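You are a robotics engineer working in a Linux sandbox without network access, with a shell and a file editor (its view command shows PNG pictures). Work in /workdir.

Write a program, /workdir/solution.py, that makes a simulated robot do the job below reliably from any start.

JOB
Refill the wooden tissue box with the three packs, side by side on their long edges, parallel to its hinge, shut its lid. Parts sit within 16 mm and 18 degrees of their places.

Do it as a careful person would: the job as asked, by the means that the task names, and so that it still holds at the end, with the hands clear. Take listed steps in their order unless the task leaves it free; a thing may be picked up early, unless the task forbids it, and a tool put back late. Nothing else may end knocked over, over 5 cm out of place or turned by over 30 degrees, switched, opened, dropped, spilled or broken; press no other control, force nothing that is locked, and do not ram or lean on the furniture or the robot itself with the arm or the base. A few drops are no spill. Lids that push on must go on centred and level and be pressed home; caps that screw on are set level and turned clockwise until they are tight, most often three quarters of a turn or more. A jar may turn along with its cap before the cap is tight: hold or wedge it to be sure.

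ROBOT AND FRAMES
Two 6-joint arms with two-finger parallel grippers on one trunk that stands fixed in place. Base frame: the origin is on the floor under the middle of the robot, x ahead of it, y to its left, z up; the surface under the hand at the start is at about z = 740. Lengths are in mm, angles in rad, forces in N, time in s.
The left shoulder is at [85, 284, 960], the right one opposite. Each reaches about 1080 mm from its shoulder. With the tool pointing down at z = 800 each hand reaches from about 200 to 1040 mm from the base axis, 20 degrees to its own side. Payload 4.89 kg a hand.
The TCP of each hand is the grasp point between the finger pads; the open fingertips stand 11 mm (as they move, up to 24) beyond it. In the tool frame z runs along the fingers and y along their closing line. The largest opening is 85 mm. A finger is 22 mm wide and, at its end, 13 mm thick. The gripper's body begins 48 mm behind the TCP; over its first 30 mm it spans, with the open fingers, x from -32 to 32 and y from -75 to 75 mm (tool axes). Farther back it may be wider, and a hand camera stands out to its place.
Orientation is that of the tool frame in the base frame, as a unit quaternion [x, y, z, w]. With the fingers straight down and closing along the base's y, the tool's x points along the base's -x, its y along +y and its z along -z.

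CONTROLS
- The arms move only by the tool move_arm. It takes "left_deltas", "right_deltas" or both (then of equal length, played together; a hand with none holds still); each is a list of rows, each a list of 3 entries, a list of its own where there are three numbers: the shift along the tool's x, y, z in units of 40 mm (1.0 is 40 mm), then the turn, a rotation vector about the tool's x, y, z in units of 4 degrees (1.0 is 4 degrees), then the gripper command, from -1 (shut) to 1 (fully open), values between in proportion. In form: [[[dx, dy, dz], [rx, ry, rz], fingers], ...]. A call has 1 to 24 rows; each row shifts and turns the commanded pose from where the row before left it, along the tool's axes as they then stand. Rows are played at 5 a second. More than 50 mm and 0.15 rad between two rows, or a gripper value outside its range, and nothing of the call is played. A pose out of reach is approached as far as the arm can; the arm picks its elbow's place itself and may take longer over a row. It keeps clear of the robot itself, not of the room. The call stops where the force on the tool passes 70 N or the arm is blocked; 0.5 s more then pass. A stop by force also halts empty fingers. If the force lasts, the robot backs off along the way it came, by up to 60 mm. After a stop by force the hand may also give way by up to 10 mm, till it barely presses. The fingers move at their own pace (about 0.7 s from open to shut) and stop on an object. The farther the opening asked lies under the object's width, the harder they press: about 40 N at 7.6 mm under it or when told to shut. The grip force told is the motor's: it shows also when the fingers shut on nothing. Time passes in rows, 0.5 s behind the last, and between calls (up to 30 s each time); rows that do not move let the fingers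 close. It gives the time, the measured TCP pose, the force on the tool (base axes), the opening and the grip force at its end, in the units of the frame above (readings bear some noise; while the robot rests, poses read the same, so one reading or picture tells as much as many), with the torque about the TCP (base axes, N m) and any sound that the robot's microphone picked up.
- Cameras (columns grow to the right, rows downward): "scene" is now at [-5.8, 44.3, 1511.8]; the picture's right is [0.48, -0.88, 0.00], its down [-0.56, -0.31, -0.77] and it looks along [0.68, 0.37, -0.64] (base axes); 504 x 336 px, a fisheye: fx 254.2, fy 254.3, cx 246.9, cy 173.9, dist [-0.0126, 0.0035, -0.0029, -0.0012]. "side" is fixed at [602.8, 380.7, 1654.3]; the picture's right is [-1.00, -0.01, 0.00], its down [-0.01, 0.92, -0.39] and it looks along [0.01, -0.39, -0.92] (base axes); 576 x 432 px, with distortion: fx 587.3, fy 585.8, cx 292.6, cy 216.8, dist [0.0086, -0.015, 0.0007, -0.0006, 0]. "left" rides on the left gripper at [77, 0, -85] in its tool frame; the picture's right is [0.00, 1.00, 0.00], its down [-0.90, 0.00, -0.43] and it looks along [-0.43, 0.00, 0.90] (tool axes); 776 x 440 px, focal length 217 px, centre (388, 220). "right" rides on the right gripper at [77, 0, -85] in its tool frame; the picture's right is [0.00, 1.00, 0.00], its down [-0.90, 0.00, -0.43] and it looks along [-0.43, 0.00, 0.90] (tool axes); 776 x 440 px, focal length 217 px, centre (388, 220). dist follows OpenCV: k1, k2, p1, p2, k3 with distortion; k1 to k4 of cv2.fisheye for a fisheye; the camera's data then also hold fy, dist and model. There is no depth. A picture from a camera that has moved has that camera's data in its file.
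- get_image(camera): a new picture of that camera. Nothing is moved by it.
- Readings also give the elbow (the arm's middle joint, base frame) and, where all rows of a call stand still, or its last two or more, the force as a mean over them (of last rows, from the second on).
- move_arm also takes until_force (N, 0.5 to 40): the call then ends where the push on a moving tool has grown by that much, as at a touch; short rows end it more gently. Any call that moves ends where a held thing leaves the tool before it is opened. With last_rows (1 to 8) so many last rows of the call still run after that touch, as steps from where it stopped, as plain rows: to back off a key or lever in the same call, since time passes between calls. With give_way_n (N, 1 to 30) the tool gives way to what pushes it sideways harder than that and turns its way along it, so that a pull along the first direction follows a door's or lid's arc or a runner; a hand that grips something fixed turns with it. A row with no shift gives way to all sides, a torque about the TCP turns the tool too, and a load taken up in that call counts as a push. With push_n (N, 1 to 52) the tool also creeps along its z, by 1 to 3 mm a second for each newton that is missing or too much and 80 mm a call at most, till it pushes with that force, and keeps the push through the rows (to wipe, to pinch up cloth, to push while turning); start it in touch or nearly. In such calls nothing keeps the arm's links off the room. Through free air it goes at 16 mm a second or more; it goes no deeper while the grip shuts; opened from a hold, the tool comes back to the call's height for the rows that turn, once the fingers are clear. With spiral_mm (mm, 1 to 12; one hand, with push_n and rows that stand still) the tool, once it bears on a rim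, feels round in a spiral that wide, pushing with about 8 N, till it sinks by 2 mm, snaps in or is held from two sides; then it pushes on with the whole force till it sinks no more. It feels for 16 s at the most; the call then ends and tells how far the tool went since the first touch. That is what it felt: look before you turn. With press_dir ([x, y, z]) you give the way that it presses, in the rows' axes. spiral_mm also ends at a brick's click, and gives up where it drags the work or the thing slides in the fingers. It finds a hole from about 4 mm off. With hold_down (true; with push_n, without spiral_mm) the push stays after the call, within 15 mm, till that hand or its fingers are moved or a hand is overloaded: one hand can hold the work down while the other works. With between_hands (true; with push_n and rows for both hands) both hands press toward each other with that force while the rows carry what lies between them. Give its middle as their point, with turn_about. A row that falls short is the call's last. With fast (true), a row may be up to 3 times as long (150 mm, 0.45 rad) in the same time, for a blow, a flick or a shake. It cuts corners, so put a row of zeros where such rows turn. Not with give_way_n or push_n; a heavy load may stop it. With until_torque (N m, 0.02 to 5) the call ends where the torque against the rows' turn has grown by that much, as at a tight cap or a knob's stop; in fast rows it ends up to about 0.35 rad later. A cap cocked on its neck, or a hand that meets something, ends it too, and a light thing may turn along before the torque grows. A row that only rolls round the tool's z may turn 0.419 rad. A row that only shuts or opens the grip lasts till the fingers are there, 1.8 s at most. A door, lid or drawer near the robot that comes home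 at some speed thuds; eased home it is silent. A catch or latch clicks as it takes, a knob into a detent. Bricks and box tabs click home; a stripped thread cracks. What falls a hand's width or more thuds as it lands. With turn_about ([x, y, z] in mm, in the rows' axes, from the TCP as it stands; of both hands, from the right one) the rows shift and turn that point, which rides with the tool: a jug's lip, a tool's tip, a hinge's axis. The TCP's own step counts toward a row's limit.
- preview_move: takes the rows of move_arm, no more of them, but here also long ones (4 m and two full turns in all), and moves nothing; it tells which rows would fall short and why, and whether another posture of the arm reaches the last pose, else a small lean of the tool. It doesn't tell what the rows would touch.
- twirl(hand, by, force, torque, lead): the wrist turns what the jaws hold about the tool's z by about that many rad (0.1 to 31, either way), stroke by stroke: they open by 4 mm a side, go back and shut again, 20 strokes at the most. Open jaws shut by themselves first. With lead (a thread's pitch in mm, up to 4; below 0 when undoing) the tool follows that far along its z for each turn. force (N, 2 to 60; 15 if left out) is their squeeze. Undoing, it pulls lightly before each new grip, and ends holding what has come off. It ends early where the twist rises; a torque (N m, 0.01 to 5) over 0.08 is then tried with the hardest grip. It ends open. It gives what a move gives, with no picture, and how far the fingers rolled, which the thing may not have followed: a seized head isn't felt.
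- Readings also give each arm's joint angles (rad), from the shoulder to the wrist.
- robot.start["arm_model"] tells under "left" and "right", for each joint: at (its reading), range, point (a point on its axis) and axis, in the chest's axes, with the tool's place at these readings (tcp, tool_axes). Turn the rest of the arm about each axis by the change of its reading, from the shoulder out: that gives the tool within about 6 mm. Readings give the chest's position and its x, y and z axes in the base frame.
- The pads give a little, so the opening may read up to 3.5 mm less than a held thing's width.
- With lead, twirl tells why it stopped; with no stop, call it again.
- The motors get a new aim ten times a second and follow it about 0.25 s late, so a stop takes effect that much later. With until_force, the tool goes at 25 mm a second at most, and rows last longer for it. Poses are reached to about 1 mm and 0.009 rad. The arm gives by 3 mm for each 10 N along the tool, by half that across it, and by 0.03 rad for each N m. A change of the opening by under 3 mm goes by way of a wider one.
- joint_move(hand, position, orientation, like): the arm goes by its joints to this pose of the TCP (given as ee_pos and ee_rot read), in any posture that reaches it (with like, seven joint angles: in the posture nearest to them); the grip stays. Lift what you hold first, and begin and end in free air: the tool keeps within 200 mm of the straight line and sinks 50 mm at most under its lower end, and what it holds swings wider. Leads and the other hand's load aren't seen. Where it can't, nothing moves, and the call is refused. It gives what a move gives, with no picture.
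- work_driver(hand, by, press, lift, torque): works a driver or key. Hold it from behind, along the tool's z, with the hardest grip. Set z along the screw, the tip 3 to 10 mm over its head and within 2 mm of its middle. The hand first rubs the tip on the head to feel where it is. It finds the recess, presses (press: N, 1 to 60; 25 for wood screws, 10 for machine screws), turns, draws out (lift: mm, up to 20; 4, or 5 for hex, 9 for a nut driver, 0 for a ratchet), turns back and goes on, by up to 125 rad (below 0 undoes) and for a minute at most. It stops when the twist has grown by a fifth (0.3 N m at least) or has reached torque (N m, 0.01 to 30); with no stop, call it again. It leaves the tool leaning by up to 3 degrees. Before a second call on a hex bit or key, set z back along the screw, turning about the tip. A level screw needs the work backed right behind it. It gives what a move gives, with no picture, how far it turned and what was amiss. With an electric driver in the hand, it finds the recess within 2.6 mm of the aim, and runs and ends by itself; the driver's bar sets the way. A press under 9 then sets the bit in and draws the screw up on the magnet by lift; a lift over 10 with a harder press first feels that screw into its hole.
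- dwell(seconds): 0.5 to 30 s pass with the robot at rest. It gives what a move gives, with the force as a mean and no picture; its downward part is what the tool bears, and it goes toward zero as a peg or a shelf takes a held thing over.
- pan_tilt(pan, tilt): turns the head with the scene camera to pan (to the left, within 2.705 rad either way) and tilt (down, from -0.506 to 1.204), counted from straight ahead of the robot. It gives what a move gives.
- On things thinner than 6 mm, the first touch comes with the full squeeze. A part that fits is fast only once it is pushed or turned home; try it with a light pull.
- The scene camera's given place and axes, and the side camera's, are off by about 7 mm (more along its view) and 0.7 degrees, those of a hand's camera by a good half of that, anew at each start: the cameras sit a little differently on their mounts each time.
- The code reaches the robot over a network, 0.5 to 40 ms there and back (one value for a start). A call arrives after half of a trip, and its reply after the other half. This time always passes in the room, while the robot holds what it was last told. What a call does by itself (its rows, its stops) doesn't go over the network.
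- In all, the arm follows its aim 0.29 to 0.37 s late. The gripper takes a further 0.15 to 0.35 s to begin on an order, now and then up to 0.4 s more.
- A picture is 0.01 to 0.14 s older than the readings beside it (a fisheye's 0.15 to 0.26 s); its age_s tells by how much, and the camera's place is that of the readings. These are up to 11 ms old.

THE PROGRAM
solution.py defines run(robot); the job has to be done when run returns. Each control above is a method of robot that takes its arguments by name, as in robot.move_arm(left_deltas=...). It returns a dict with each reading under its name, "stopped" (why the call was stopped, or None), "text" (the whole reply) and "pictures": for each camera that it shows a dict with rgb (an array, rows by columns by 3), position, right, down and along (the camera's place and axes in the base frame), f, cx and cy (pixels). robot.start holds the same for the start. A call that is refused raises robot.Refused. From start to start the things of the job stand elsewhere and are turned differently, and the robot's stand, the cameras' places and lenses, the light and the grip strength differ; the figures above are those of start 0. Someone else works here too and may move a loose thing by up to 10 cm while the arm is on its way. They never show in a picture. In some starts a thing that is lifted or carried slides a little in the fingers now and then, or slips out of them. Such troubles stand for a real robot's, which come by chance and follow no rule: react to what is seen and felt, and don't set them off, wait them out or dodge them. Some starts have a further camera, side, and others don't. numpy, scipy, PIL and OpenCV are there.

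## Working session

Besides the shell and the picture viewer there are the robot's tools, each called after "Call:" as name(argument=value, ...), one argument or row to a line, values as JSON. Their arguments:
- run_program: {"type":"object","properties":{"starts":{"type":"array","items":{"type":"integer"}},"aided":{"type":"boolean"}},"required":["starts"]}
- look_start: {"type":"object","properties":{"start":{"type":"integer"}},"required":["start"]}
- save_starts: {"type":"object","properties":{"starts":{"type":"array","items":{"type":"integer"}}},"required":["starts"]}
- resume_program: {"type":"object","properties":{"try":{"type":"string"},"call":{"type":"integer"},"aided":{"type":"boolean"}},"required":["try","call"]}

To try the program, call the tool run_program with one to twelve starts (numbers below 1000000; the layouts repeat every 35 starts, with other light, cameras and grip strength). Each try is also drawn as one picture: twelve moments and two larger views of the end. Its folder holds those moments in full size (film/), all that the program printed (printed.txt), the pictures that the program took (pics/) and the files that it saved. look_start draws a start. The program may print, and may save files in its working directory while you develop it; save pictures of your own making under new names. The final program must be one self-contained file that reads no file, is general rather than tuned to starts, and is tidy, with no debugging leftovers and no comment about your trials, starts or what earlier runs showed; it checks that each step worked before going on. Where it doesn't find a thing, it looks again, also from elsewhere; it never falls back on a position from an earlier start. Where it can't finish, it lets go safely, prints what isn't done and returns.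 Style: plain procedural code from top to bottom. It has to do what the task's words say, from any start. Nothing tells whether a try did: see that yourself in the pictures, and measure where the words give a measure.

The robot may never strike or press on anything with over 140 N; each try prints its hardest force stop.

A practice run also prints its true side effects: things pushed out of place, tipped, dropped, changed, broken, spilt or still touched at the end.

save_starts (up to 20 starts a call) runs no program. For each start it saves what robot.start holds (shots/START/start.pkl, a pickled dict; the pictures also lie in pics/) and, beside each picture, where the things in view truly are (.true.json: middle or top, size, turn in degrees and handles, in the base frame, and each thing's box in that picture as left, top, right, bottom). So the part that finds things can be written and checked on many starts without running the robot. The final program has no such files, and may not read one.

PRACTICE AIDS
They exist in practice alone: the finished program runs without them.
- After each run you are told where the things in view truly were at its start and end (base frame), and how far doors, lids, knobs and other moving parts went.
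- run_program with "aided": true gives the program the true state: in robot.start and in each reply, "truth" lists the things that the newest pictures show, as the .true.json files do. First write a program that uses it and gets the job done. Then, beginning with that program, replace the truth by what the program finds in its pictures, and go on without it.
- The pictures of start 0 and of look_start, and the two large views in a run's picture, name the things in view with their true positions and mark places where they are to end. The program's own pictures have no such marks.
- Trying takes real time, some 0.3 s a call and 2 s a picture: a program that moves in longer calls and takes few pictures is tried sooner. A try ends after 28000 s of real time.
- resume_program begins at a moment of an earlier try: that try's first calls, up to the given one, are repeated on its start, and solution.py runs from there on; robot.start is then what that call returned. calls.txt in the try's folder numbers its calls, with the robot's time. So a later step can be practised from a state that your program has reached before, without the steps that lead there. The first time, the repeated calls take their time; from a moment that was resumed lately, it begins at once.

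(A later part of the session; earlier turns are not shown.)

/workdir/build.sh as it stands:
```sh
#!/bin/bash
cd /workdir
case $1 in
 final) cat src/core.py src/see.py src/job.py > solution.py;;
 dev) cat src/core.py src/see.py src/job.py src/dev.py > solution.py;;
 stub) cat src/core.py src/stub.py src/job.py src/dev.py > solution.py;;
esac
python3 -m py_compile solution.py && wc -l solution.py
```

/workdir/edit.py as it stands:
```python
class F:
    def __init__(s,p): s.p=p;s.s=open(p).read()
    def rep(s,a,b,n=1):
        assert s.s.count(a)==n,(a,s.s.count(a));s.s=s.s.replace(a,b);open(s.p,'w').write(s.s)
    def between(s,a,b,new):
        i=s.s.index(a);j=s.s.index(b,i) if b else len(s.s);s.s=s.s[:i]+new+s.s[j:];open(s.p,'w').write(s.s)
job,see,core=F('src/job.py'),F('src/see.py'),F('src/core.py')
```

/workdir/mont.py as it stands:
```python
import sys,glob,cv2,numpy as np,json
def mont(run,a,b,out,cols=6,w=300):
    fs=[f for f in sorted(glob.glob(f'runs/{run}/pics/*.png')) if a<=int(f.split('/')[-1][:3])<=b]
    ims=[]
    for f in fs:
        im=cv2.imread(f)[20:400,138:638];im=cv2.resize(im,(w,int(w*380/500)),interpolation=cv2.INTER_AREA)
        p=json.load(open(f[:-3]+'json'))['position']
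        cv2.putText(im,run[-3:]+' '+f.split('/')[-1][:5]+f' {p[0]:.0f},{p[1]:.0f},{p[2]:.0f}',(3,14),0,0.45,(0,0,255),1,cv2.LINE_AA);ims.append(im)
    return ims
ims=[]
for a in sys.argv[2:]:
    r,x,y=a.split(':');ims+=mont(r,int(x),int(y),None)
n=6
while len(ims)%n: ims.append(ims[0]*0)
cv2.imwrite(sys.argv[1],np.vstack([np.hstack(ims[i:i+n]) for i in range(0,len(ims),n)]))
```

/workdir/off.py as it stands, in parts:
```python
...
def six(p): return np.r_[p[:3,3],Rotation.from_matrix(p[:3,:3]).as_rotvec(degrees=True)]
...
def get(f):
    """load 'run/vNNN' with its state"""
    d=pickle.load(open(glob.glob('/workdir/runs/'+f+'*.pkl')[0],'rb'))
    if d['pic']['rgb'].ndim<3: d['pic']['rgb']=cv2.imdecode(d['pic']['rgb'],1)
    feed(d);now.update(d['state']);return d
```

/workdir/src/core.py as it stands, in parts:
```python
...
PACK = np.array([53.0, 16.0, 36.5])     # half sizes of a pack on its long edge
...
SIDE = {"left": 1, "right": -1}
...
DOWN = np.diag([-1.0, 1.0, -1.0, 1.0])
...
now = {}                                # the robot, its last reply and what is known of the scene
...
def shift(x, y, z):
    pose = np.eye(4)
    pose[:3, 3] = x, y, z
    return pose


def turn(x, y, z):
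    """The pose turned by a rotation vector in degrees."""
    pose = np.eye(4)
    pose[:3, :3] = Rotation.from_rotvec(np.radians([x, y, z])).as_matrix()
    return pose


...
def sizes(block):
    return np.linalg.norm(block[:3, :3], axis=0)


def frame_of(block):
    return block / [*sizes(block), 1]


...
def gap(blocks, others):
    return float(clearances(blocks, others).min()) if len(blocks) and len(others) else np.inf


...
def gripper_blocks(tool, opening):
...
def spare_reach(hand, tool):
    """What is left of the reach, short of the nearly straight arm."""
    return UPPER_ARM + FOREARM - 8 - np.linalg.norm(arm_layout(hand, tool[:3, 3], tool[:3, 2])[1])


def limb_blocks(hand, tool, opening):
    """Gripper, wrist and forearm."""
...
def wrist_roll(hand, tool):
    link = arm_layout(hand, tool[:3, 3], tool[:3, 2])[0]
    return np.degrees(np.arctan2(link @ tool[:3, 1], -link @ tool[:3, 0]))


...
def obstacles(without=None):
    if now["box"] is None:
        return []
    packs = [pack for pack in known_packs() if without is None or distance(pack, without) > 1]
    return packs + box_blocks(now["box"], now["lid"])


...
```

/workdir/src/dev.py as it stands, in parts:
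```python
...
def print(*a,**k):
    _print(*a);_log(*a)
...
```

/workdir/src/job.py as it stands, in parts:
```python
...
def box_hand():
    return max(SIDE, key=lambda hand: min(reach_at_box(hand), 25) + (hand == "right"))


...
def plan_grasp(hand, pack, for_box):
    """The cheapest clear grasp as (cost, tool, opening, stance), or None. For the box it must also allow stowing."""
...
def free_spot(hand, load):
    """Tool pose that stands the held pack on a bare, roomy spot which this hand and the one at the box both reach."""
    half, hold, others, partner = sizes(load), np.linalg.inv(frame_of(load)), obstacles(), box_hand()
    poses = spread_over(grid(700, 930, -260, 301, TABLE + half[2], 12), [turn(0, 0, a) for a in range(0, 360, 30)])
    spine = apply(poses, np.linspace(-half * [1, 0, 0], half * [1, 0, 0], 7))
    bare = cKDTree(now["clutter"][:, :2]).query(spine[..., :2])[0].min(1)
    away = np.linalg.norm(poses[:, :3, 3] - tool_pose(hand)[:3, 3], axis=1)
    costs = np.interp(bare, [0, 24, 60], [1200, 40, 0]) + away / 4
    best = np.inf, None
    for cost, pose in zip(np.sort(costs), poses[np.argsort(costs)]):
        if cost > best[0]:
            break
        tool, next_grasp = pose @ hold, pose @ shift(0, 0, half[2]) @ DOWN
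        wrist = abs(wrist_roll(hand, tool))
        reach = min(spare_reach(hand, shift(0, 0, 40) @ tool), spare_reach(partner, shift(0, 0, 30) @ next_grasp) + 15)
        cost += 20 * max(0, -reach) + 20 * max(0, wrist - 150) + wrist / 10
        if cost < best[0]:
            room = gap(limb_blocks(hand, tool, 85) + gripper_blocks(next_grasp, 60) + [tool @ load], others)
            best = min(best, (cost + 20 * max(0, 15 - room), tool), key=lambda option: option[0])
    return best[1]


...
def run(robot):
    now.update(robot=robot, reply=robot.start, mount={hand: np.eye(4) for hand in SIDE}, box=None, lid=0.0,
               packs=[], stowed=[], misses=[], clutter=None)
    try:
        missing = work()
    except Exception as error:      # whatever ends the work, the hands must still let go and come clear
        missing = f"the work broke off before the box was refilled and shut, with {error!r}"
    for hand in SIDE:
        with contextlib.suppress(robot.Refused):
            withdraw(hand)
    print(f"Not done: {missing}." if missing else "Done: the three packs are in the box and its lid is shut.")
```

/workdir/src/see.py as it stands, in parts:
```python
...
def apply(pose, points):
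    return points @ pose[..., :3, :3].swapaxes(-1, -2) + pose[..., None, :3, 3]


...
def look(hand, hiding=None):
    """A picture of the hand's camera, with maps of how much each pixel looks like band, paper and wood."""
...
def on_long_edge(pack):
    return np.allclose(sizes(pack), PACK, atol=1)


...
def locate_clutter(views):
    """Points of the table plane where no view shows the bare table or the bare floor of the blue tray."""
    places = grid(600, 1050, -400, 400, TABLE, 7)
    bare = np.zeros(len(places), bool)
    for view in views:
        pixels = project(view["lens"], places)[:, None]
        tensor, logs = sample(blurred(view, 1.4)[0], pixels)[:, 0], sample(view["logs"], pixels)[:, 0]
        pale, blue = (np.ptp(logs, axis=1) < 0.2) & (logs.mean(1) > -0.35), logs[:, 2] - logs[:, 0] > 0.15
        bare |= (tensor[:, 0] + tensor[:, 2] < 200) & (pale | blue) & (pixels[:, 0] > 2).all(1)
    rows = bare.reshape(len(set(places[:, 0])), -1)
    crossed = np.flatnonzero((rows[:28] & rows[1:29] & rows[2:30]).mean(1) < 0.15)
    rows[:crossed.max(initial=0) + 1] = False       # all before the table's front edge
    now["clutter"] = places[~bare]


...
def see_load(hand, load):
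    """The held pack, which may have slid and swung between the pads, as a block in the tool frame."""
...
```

View /workdir/pics/m1.png

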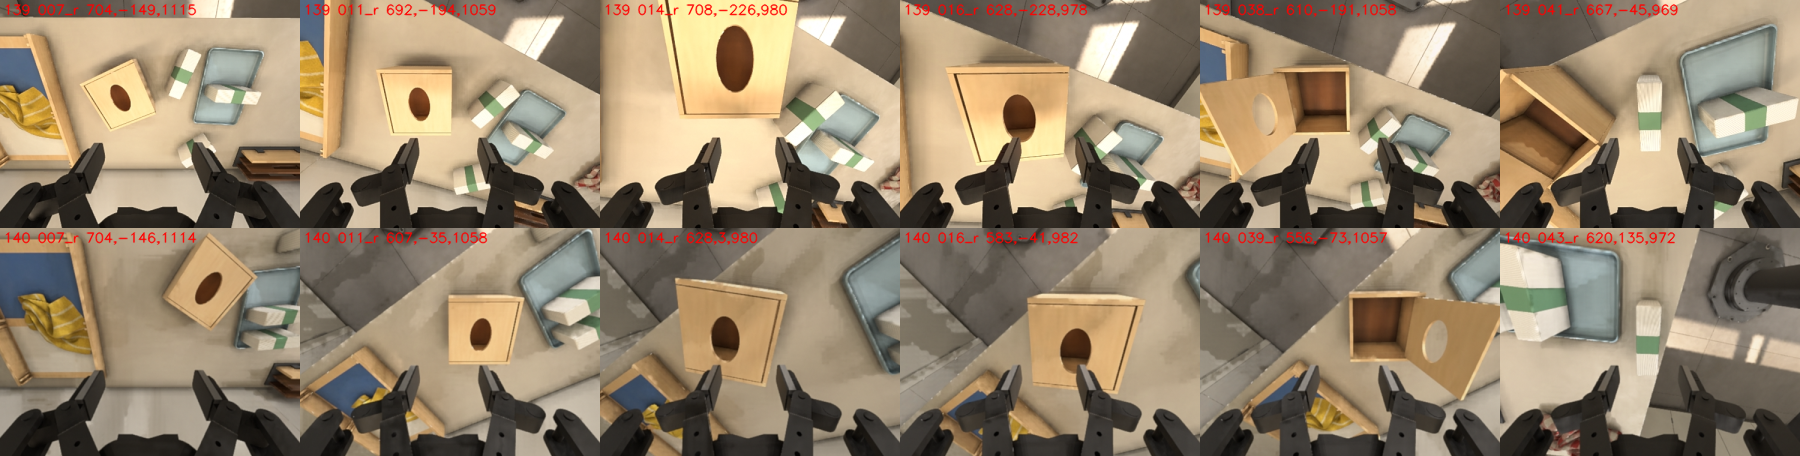

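View /workdir/pics/m2.png

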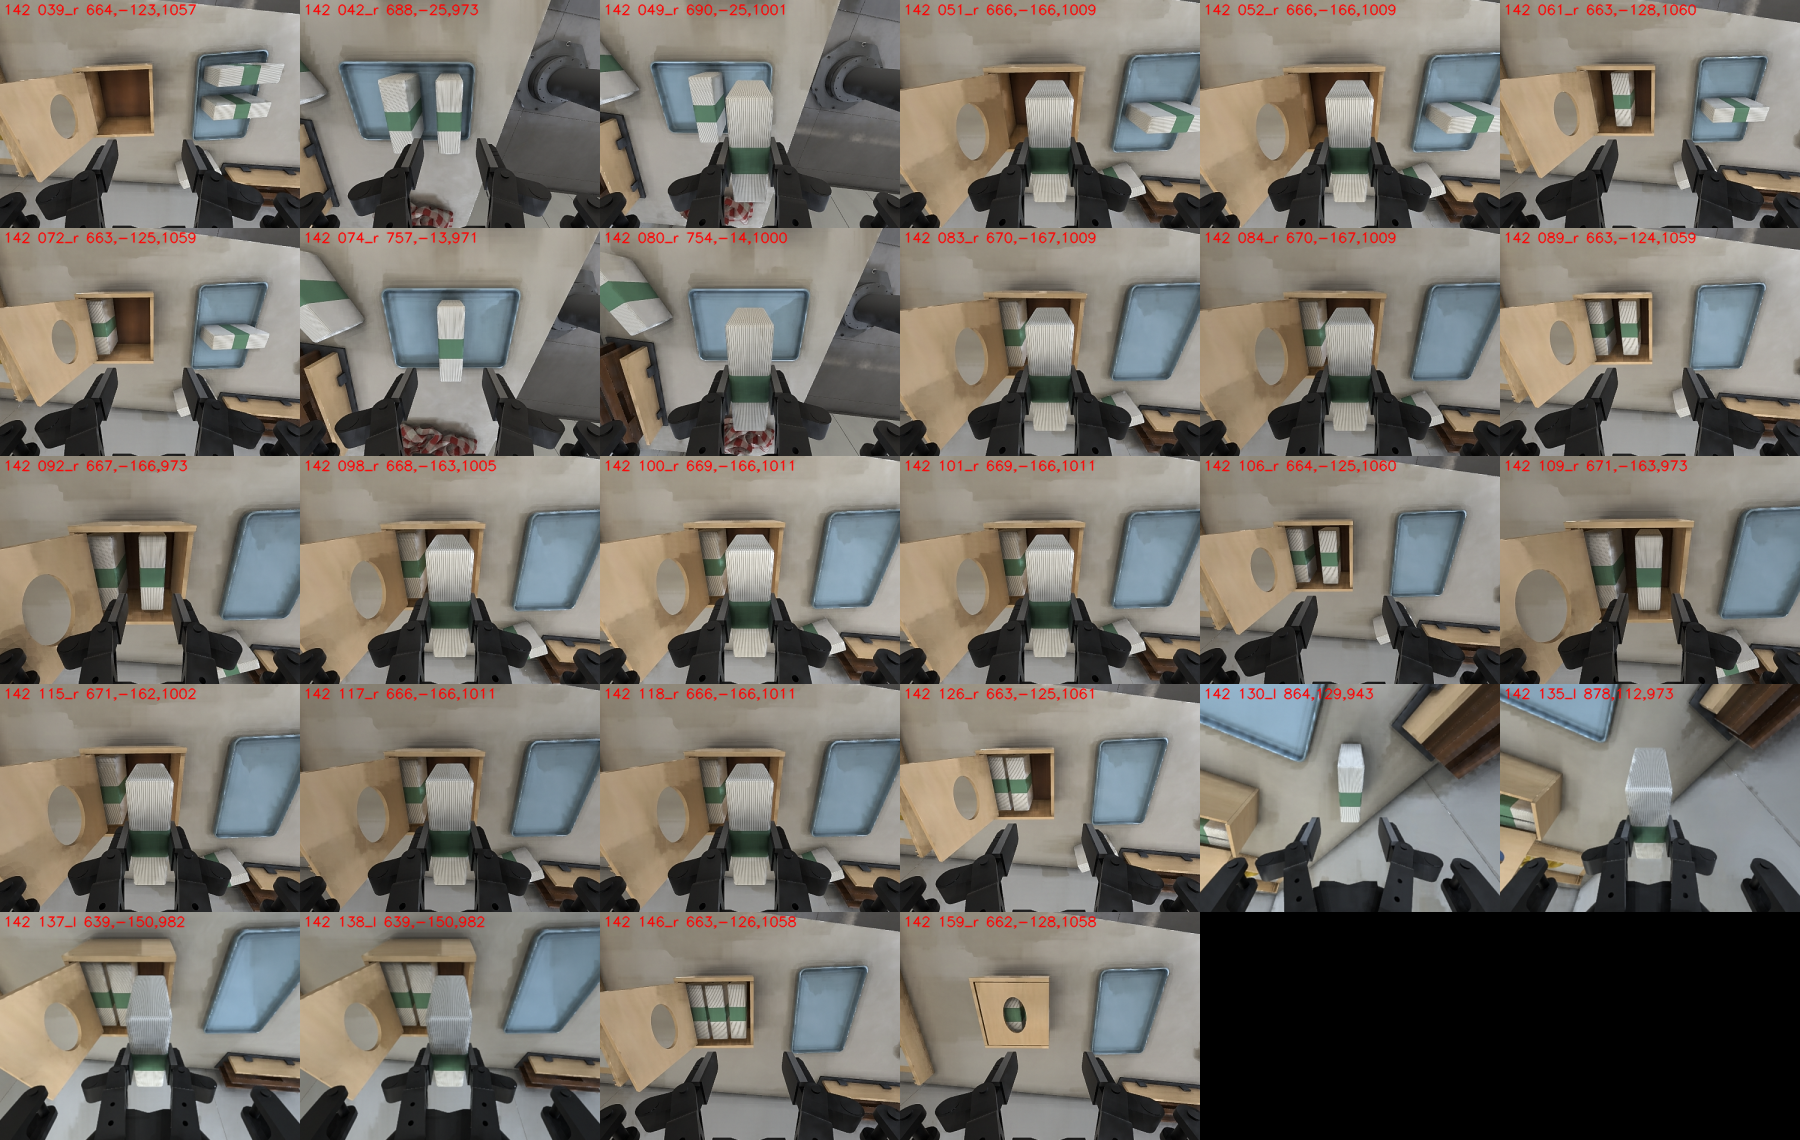

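View /workdir/pics/m3.png

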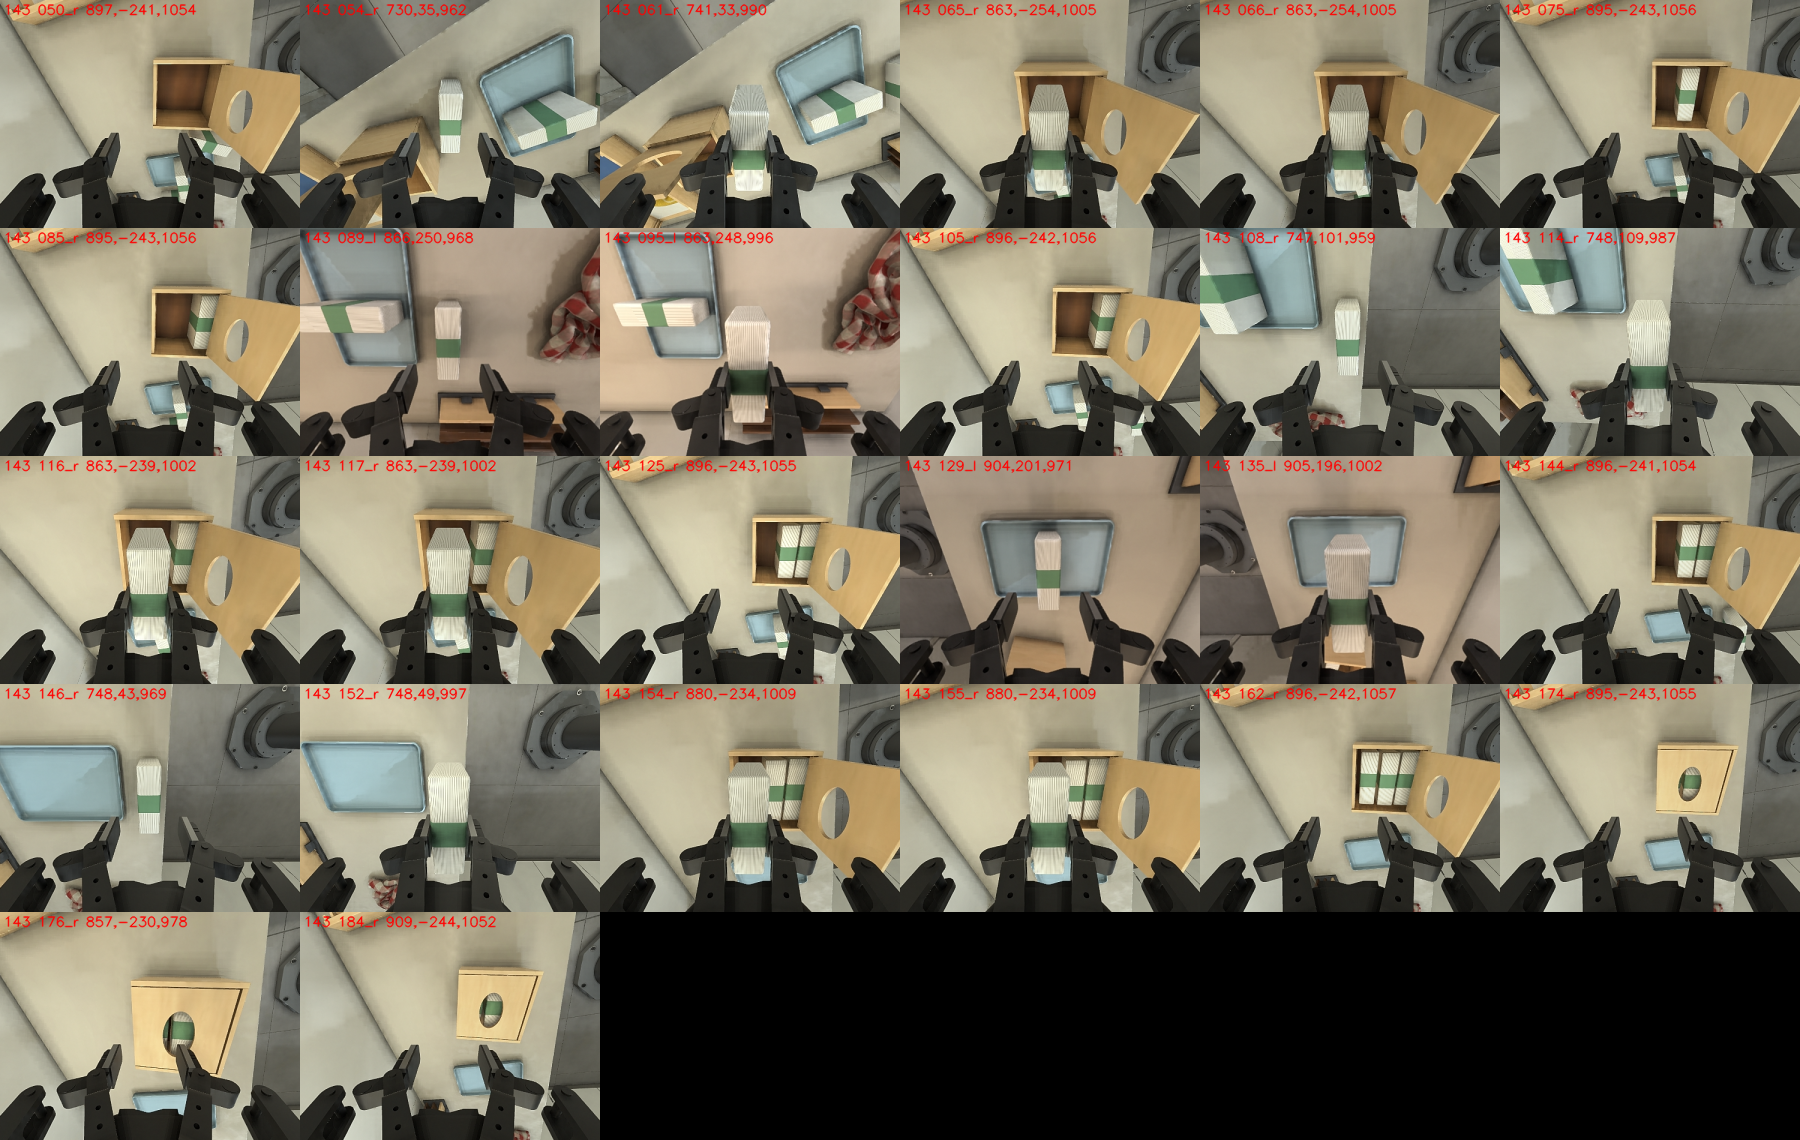

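```bash
cd /workdir && python3 mont.py pics/m2.png 043_start146:36:400; python3 mont.py pics/m3.png 043_start149:36:400;  python3 mont.py pics/m1.png 043_start150:10:400; sed -n 62,92p runs/043_start142/calls.txt | tr '\n' ';'
```

```text
62 189.6 s get_image;63 194.2 s move_arm;64 194.2 s get_image;65 194.9 s get_image;66 199.0 s move_arm;67 203.1 s move_arm;68 205.6 s move_arm;69 205.7 s get_image;70 238.2 s move_arm;71 238.3 s get_image;72 253.3 s move_arm;73 256.1 s move_arm;74 258.6 s move_arm;75 261.0 s move_arm;76 261.0 s get_image;77 263.6 s move_arm;78 263.6 s get_image;79 264.2 s get_image;80 267.5 s move_arm;81 269.9 s move_arm;82 272.3 s move_arm;83 272.4 s get_image;84 305.3 s move_arm;85 305.4 s get_image;86 318.9 s move_arm;87 321.7 s move_arm;88 324.2 s move_arm;89 326.4 s move_arm;90 326.4 s get_image;91 328.8 s move_arm;92 328.8 s get_image;
```

View /workdir/pics/m2.png

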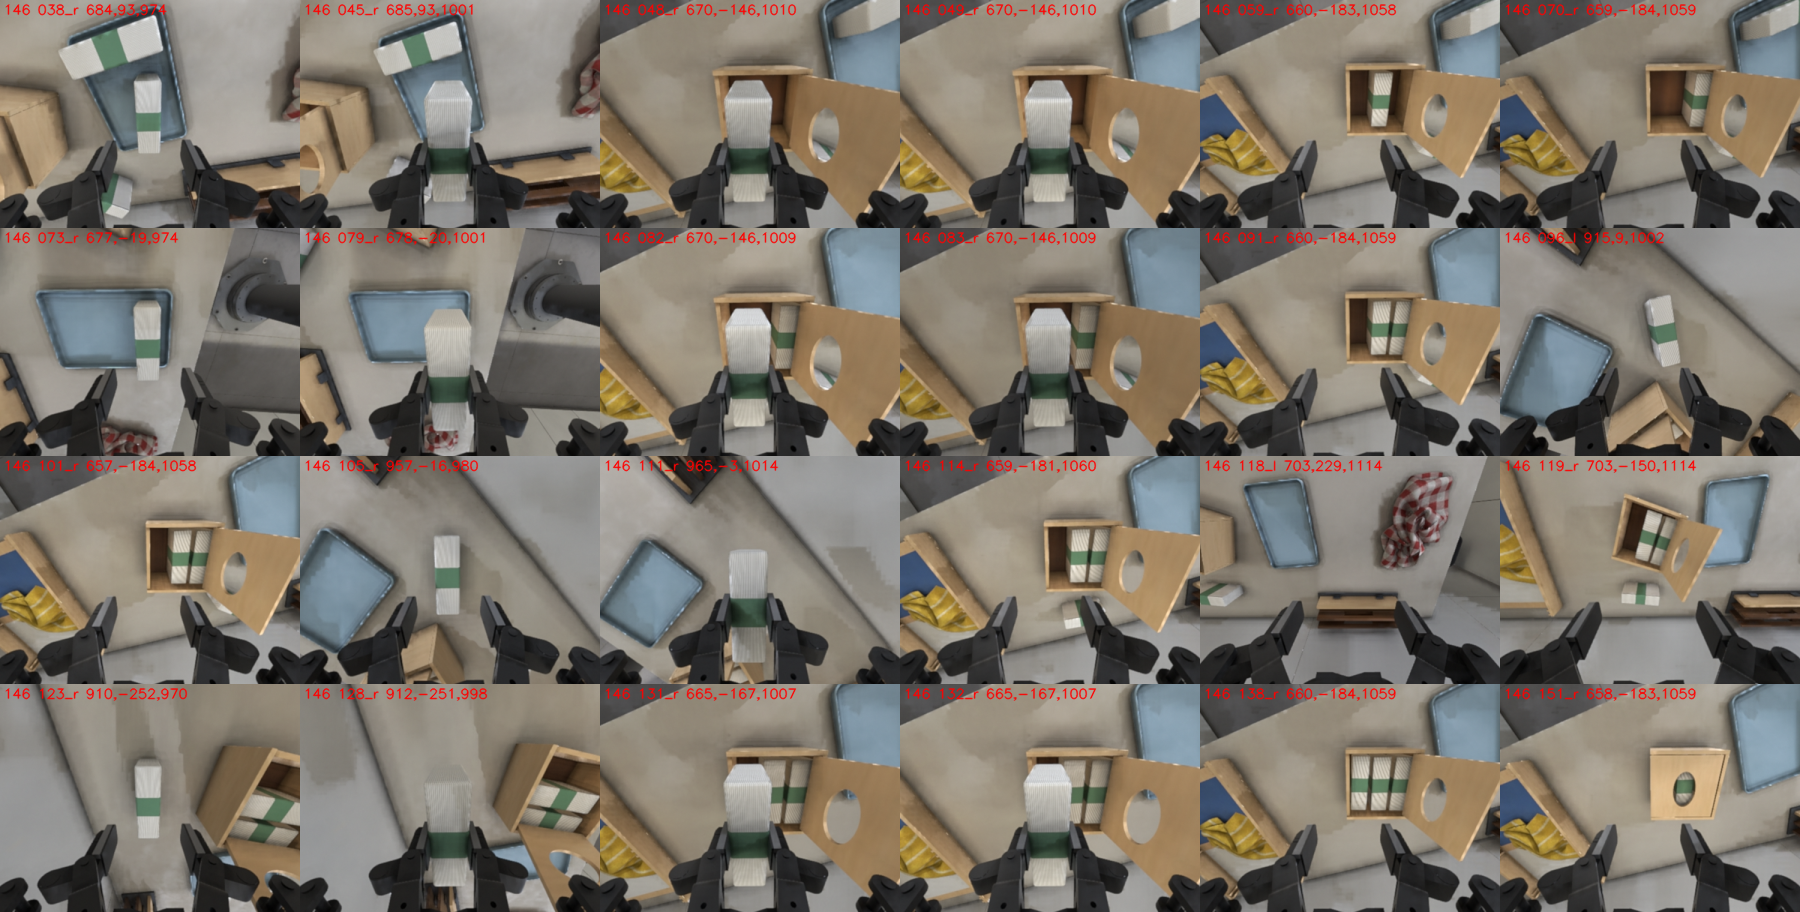

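View /workdir/pics/m3.png

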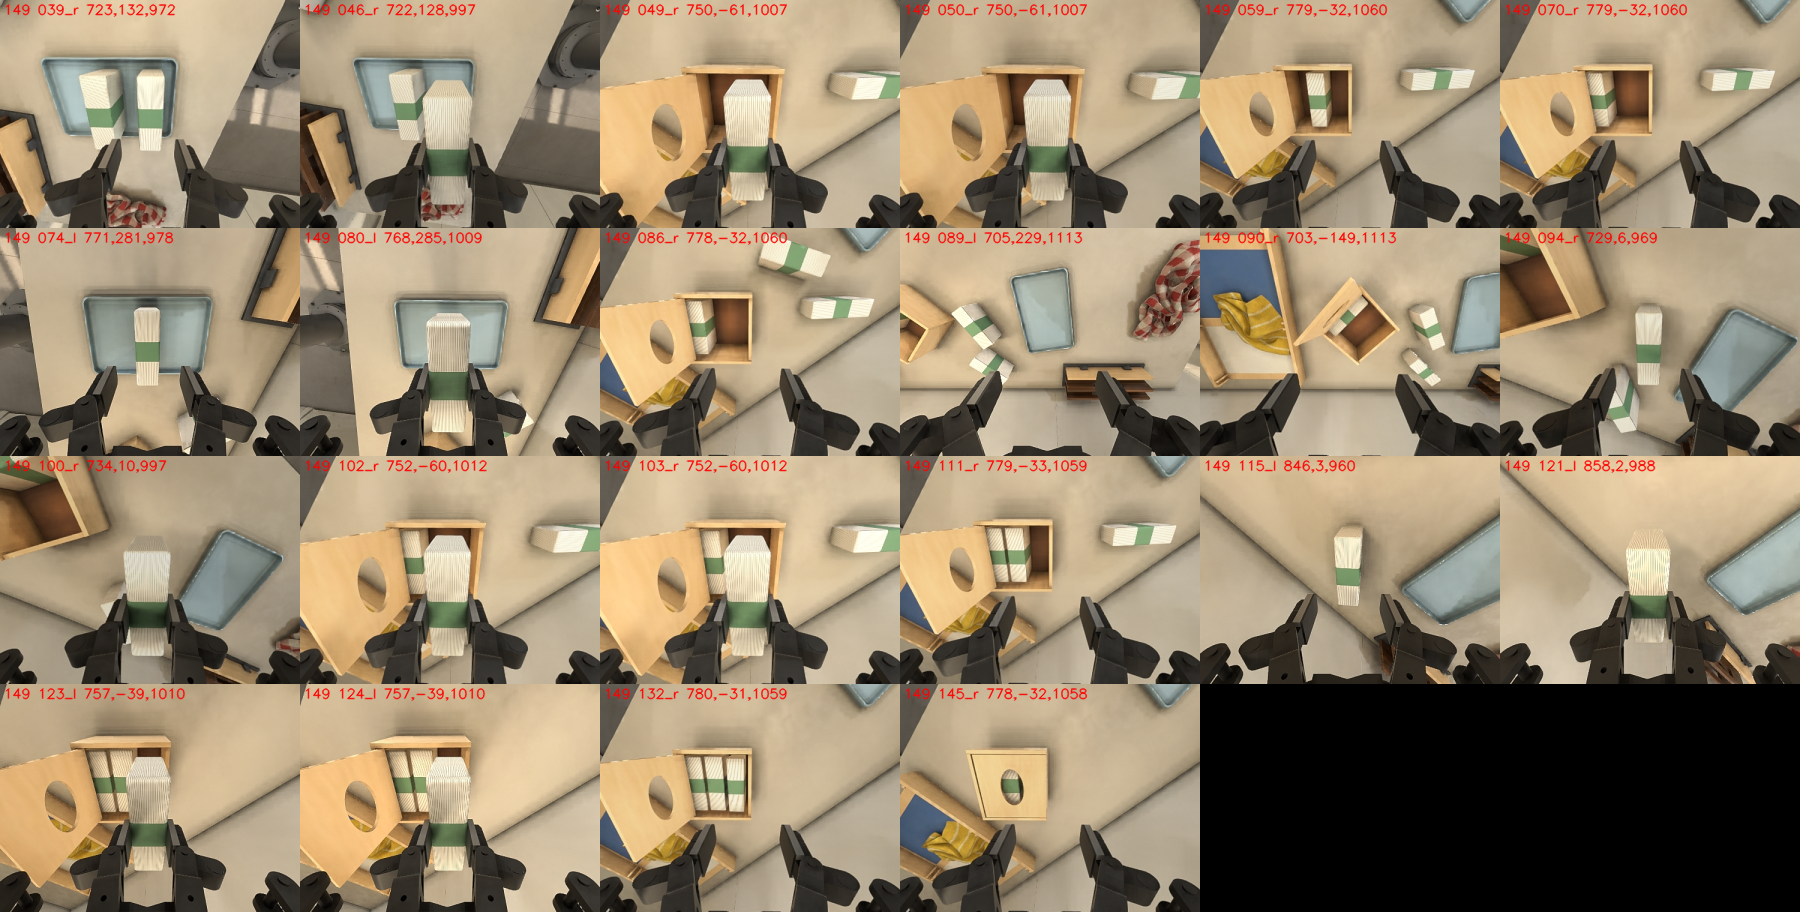

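View /workdir/pics/m1.png

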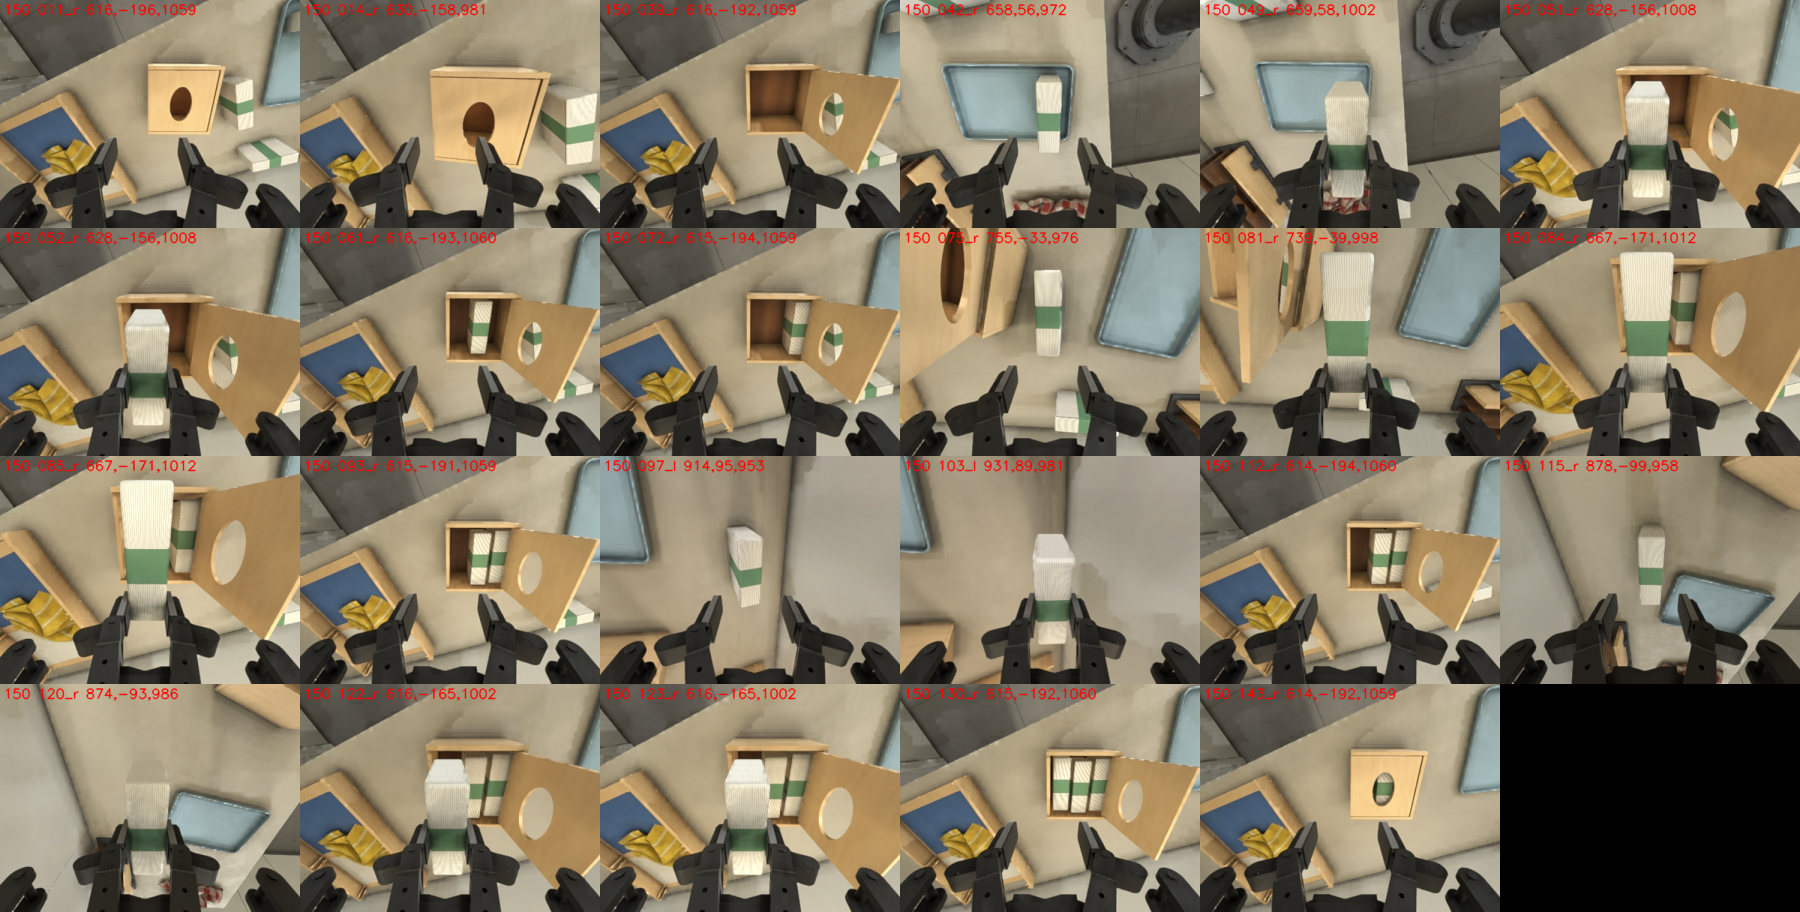

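```bash
cd /workdir && export OMP_NUM_THREADS=1 OPENBLAS_NUM_THREADS=1 && cp src/job.py src/job_043.py && cp src/see.py src/see_043.py && cp src/core.py src/core_043.py
python3 - <<'E'
exec(open('edit.py').read())
see.rep('''    """Points of the table plane where no view shows the bare table or the bare floor of the blue tray."""''',
'''    """The table's front edge, and the points where no view shows the bare table or the blue tray's bare floor."""''')
see.rep('''    crossed = np.flatnonzero((rows[:28] & rows[1:29] & rows[2:30]).mean(1) < 0.15)
    rows[:crossed.max(initial=0) + 1] = False       # all before the table's front edge
    now["clutter"] = places[~bare]
''','''    edge = np.flatnonzero((rows[:28] & rows[1:29] & rows[2:30]).mean(1) < 0.15).max(initial=0)
    rows[:edge + 1] = False
    now.update(edge=places[edge * rows.shape[1], 0], clutter=places[~bare])
''')
job.rep('''    costs = np.interp(bare, [0, 24, 60], [1200, 40, 0]) + away / 4
''','''    from_edge = spine[..., 0].min(1) - now["edge"]
    costs = np.interp(bare, [0, 24, 60], [1200, 40, 0]) + np.interp(from_edge, [20, 90], [150, 0]) + away / 4
''')
job.rep("misses=[], clutter=None)","misses=[], edge=None, clutter=None)")
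E
cat > t32.py <<'E'
exec(open('off.py').read());exec(open('src/job.py').read())
import re,os
now.update(misses=[])
for run in sorted(glob.glob('runs/03[149]_*')+glob.glob('runs/04[012]_*')):
    L=open(run+'/log.txt').read().split('\n');r=run[5:];cases=[];last=None
    for l in L:
        m=re.match(r' +v(\d+) see_load',l)
        if m: last=int(m[1])
        if 'set_down.travel' in l and last not in cases: cases.append(last)
    if not cases: continue
    vs=[]
    for n in (3,4): d=get(f'{r}/v{n:03d}');vs.append(look(d['hand']))
    locate_clutter(vs);edge=now['edge']
    for n in cases[:2]:
        d=get(f'{r}/v{n:03d}');load=d['load'];h=d['hand']
        if not on_long_edge(load): load=min((load@turn(0,a,0) for a in (90,-90)),key=lambda t:t[2,2])
        out=[]
        for e in (0,edge):
            now['edge']=e;tool=free_spot(h,load);p=tool@load
            spine=apply(frame_of(p),np.linspace(-PACK*[1,0,0],PACK*[1,0,0],7))
            bare=cKDTree(now['clutter'][:,:2]).query(spine[:,:2])[0].min()
            pk=shift(*p[:2,3],778)@turn(0,0,np.degrees(np.arctan2(p[1,0],p[0,0])))@np.diag([*PACK,1])
            plan=[plan_grasp(hh,pk,True) for hh in SIDE];c=min([x[0] for x in plan if x],default=99)
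            out.append(f"({p[0,3]:.0f},{p[1,3]:.0f}) edge {spine[:,0].min()-edge:3.0f} bare {bare:2.0f} room {gap(limb_blocks(h,tool,60)+[p],obstacles()):3.0f} next {c:.0f}")
        print(r[:3],r[9:],n,h[0],edge,out[0],'| '+(out[1] if out[1]!=out[0] else 'same'),flush=True)
E
timeout 560 python3 t32.py
```

```text
031 100 20 l 614.0 (856,28) edge 189 bare 27 room  42 next 2 | same
031 104 21 l 600.0 (928,-116) edge 282 bare 61 room  25 next 2 | same
031 108 21 l 719.0 (760,172) edge  41 bare 29 room  54 next 2 | same
031 108 29 l 719.0 (760,112) edge  41 bare 29 room 111 next 1 | same
034 112 37 l 600.0 (892,-32) edge 246 bare 37 room  51 next 2 | same
034 112 40 r 600.0 (892,-20) edge 246 bare 46 room  59 next 2 | same
034 117 25 r 600.0 (700,-44) edge  47 bare 13 room  43 next 0 | (712,-44) edge  59 bare 16 room  33 next 0
034 117 28 r 600.0 (712,-32) edge  59 bare 27 room  21 next 0 | (928,-260) edge 302 bare 50 room  39 next 1
034 118 25 r 600.0 (928,-224) edge 302 bare 68 room  26 next 1 | same
034 119 29 r 614.0 (916,-236) edge 302 bare 76 room  30 next 1 | same
039 122 22 l 712.0 (736,-104) edge  24 bare 24 room  35 next 1 | (760,184) edge  48 bare 24 room 267 next 2
039 122 30 l 712.0 (784,-80) edge  19 bare 19 room  23 next 0 | (820,-80) edge  62 bare 28 room  25 next 1
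039 123 32 l 600.0 (736,160) edge  90 bare 21 room  59 next 0 | same
039 123 35 r 600.0 (712,-200) edge  66 bare 56 room  27 next 0 | (928,-104) edge 328 bare 55 room  57 next 3
039 125 29 r 663.0 (724,28) edge  61 bare 60 room  16 next 1 | (820,52) edge 111 bare 55 room  61 next 1
039 127 29 r 663.0 (712,136) edge   3 bare  3 room  30 next 0 | (772,-128) edge  56 bare 56 room  54 next 0
039 127 32 r 663.0 (784,-140) edge  68 bare 68 room  71 next 0 | (808,-140) edge  92 bare 69 room  65 next 0
039 129 33 l 663.0 (712,196) edge  49 bare 35 room 251 next 1 | (844,52) edge 154 bare 15 room  93 next 3
039 129 36 r 663.0 (700,196) edge  37 bare 37 room  17 next 1 | (724,-80) edge  61 bare 52 room  29 next 1
039 130 28 l 614.0 (832,64) edge 165 bare 14 room  70 next 2 | same
039 130 31 l 614.0 (700,-68) edge  40 bare 28 room  53 next 2 | same
040 113 35 l 614.0 (832,28) edge 192 bare 34 room  56 next 1 | same
040 113 38 r 614.0 (868,28) edge 208 bare 47 room  32 next 2 | same
040 114 37 l 600.0 (808,52) edge 182 bare 35 room  65 next 1 | same
040 114 42 r 600.0 (772,52) edge 126 bare 54 room  47 next 1 | same
040 121 41 r 600.0 (856,-140) edge 203 bare 30 room  19 next 0 | same
040 121 44 r 600.0 (880,-176) edge 254 bare 67 room  20 next 1 | same
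041 133 23 l 712.0 (796,64) edge  38 bare 38 room  96 next 0 | (832,76) edge  74 bare 30 room  97 next 2
041 133 31 r 712.0 (772,-8) edge  34 bare 34 room  57 next 1 | (784,-20) edge  46 bare 33 room  42 next 1
041 136 26 r 600.0 (928,-128) edge 328 bare 55 room  20 next 3 | same
041 136 39 l 600.0 (868,4) edge 242 bare 40 room  37 next 1 | same
042 123 21 r 600.0 (724,-212) edge  71 bare 65 room  38 next 0 | (748,-212) edge  95 bare 64 room  27 next 0
042 131 18 r 663.0 (844,-32) edge 135 bare 33 room  43 next 1 | same
042 131 26 l 663.0 (820,-20) edge 111 bare 29 room  32 next 1 | same
042 135 18 r 607.0 (700,-44) edge  93 bare 51 room  51 next 1 | same
042 135 26 l 607.0 (700,-32) edge  93 bare 53 room  62 next 1 | same
042 138 18 r 614.0 (712,-224) edge  72 bare 60 room  28 next 1 | (712,-236) edge  98 bare 48 room  56 next 1
```

```bash
cd /workdir && export OMP_NUM_THREADS=1 OPENBLAS_NUM_THREADS=1 && python3 - <<'E'
exec(open('edit.py').read())
job.rep("np.interp(from_edge, [20, 90], [150, 0])","np.interp(from_edge, [20, 70], [200, 0])")
E
grep -n -A12 "v29 see_load" runs/039_start127/log.txt | sed 's/  */ /g; s/,t0//g' | cut -c1-210; cat > t33.py <<'E'
exec(open('off.py').read());exec(open('src/job.py').read())
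now.update(misses=[])
r='039_start127';vs=[]
for n in (3,4): d=get(f'{r}/v{n:03d}');vs.append(look(d['hand']))
locate_clutter(vs);edge=now['edge']
d=get(f'{r}/v029');h=d['hand']
for load in d['load'],see_load(h,d['load']):
  print(sizes(load),six(frame_of(load)))
  if not on_long_edge(load): load=min((load@turn(0,a,0) for a in (90,-90)),key=lambda t:t[2,2])
  for e in (0,edge):
    now['edge']=e;tool=free_spot(h,load);p=tool@load;ng=frame_of(p)@shift(0,0,36)@DOWN
    print(p[:3,3],tool[:3,2].round(2),'reach',round(spare_reach(h,shift(0,0,40)@tool)),round(spare_reach(box_hand(),shift(0,0,30)@ng)),'wrist',round(wrist_roll(h,tool)),'room',round(gap(limb_blocks(h,tool,85)+gripper_blocks(ng,60)+[p],obstacles())))
E
python3 t33.py
```

```text
109: v29 see_load 1s (20,-0,33,0,t42,h32) overlap 16.3 e0.7
110- 369.2 r set_down.travel [702 130 934] e1.1 o72.7/39.0 F1.2 box(818,36,786,-36) lid 104.0 in(0,39,781,0) in(-1,6,781,0) p(710,135,894,91,t90) 
111- 371.2 r lower_onto [702 132 865] e1.6 o72.7/39.7 F0.8 box(818,36,786,-36) lid 104.0 in(0,39,781,0) in(-1,6,781,0) p(711,137,825,10,t90) 
112- 373.8 r lower_onto [702 130 833] e15.3 o72.7/39.2 F1.8 box(818,36,786,-36) lid 104.0 in(0,39,781,0) in(-1,6,781,0) p(711,136,793,-7,t90) STOP row 10 (right hand): the force on the tool changed by as mu 
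113- 376.0 r let_go.set_fingers [702 130 833] e0.0 o85.4/0.0 F0.7 box(818,36,786,-36) lid 104.0 in(0,39,781,0) in(-1,6,781,0) p(711,136,793,170,t90) 
114- 378.2 r lower_onto.let_go [702 129 913] e1.3 o85.4/0.1 F0.8 box(818,36,786,-36) lid 104.0 in(0,39,781,0) in(-1,6,781,0) p(711,136,793,170,t90) 
115- 383.0 r approach_box.travel [782 -12 975] e1.1 o60.3/0.1 F0.9 box(818,36,786,-36) lid 104.0 in(0,39,781,0) in(-1,6,781,0) p(711,136,793,170,t90) 
116- v30 see_box 3s True (817,36,832,-3) lid 104.0 in (0,6,-51,1,h73) (1,38,-51,-0,h73) e0.7
117- PICK right (711,136,796,-60,h106) False
118- 394.3 r pick.travel [676 198 902] e0.6 o60.3/0.0 F1.1 box(818,36,786,-36) lid 104.0 in(0,39,781,0) in(-1,6,781,0) p(711,136,793,170,t90) 
119- v31 see_pack 1s (710,136,795,-59,h106) e2.3 all (710,136,795,-59,h106)
120- 397.4 r pick [685 178 876] e1.2 o60.3/0.0 F1.1 box(818,36,786,-36) lid 104.0 in(0,39,781,0) in(-1,6,781,0) p(711,136,793,170,t90) 
121- 400.0 r pick [698 156 849] e1.0 o60.3/0.0 F0.7 box(818,36,786,-36) lid 104.0 in(0,39,781,0) in(-1,6,781,0) p(711,136,793,170,t90) 
[53.  36.5 16. ] [ 19.9  -0.2  33.2  -0.4 138.1   0.4]
[712. 136. 793.] [ 0.6  0.4 -0.7] reach 220 49 wrist 1 room 17
[ 748. -116.  793.] [ 0.6  0.4 -0.7] reach 333 154 wrist -16 room 57
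[53.  36.5 16. ] [ 19.8  -0.1  32.8  -0.5 137.7   1. ]
[712. 136. 793.] [ 0.6  0.4 -0.7] reach 219 49 wrist 0 room 17
[ 748. -116.  793.] [ 0.6  0.4 -0.7] reach 331 154 wrist -16 room 57
```

```bash
cd /workdir && ./build.sh final && cp solution.py final_044.py && diff final_043.py solution.py | cut -c1-140; awk 'length>120' solution.py | wc -l
```

```text
1365 solution.py
730c730
<     """Points of the table plane where no view shows the bare table or the bare floor of the blue tray."""
---
>     """The table's front edge, and the points where no view shows the bare table or the blue tray's bare floor."""
739,741c739,741
<     crossed = np.flatnonzero((rows[:28] & rows[1:29] & rows[2:30]).mean(1) < 0.15)
<     rows[:crossed.max(initial=0) + 1] = False       # all before the table's front edge
<     now["clutter"] = places[~bare]
---
>     edge = np.flatnonzero((rows[:28] & rows[1:29] & rows[2:30]).mean(1) < 0.15).max(initial=0)
>     rows[:edge + 1] = False
>     now.update(edge=places[edge * rows.shape[1], 0], clutter=places[~bare])
1238c1238,1239
<     costs = np.interp(bare, [0, 24, 60], [1200, 40, 0]) + away / 4
---
>     from_edge = spine[..., 0].min(1) - now["edge"]
>     costs = np.interp(bare, [0, 24, 60], [1200, 40, 0]) + np.interp(from_edge, [20, 70], [200, 0]) + away / 4
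1356c1357
<                packs=[], stowed=[], misses=[], clutter=None)
---
>                packs=[], stowed=[], misses=[], edge=None, clutter=None)
0
```

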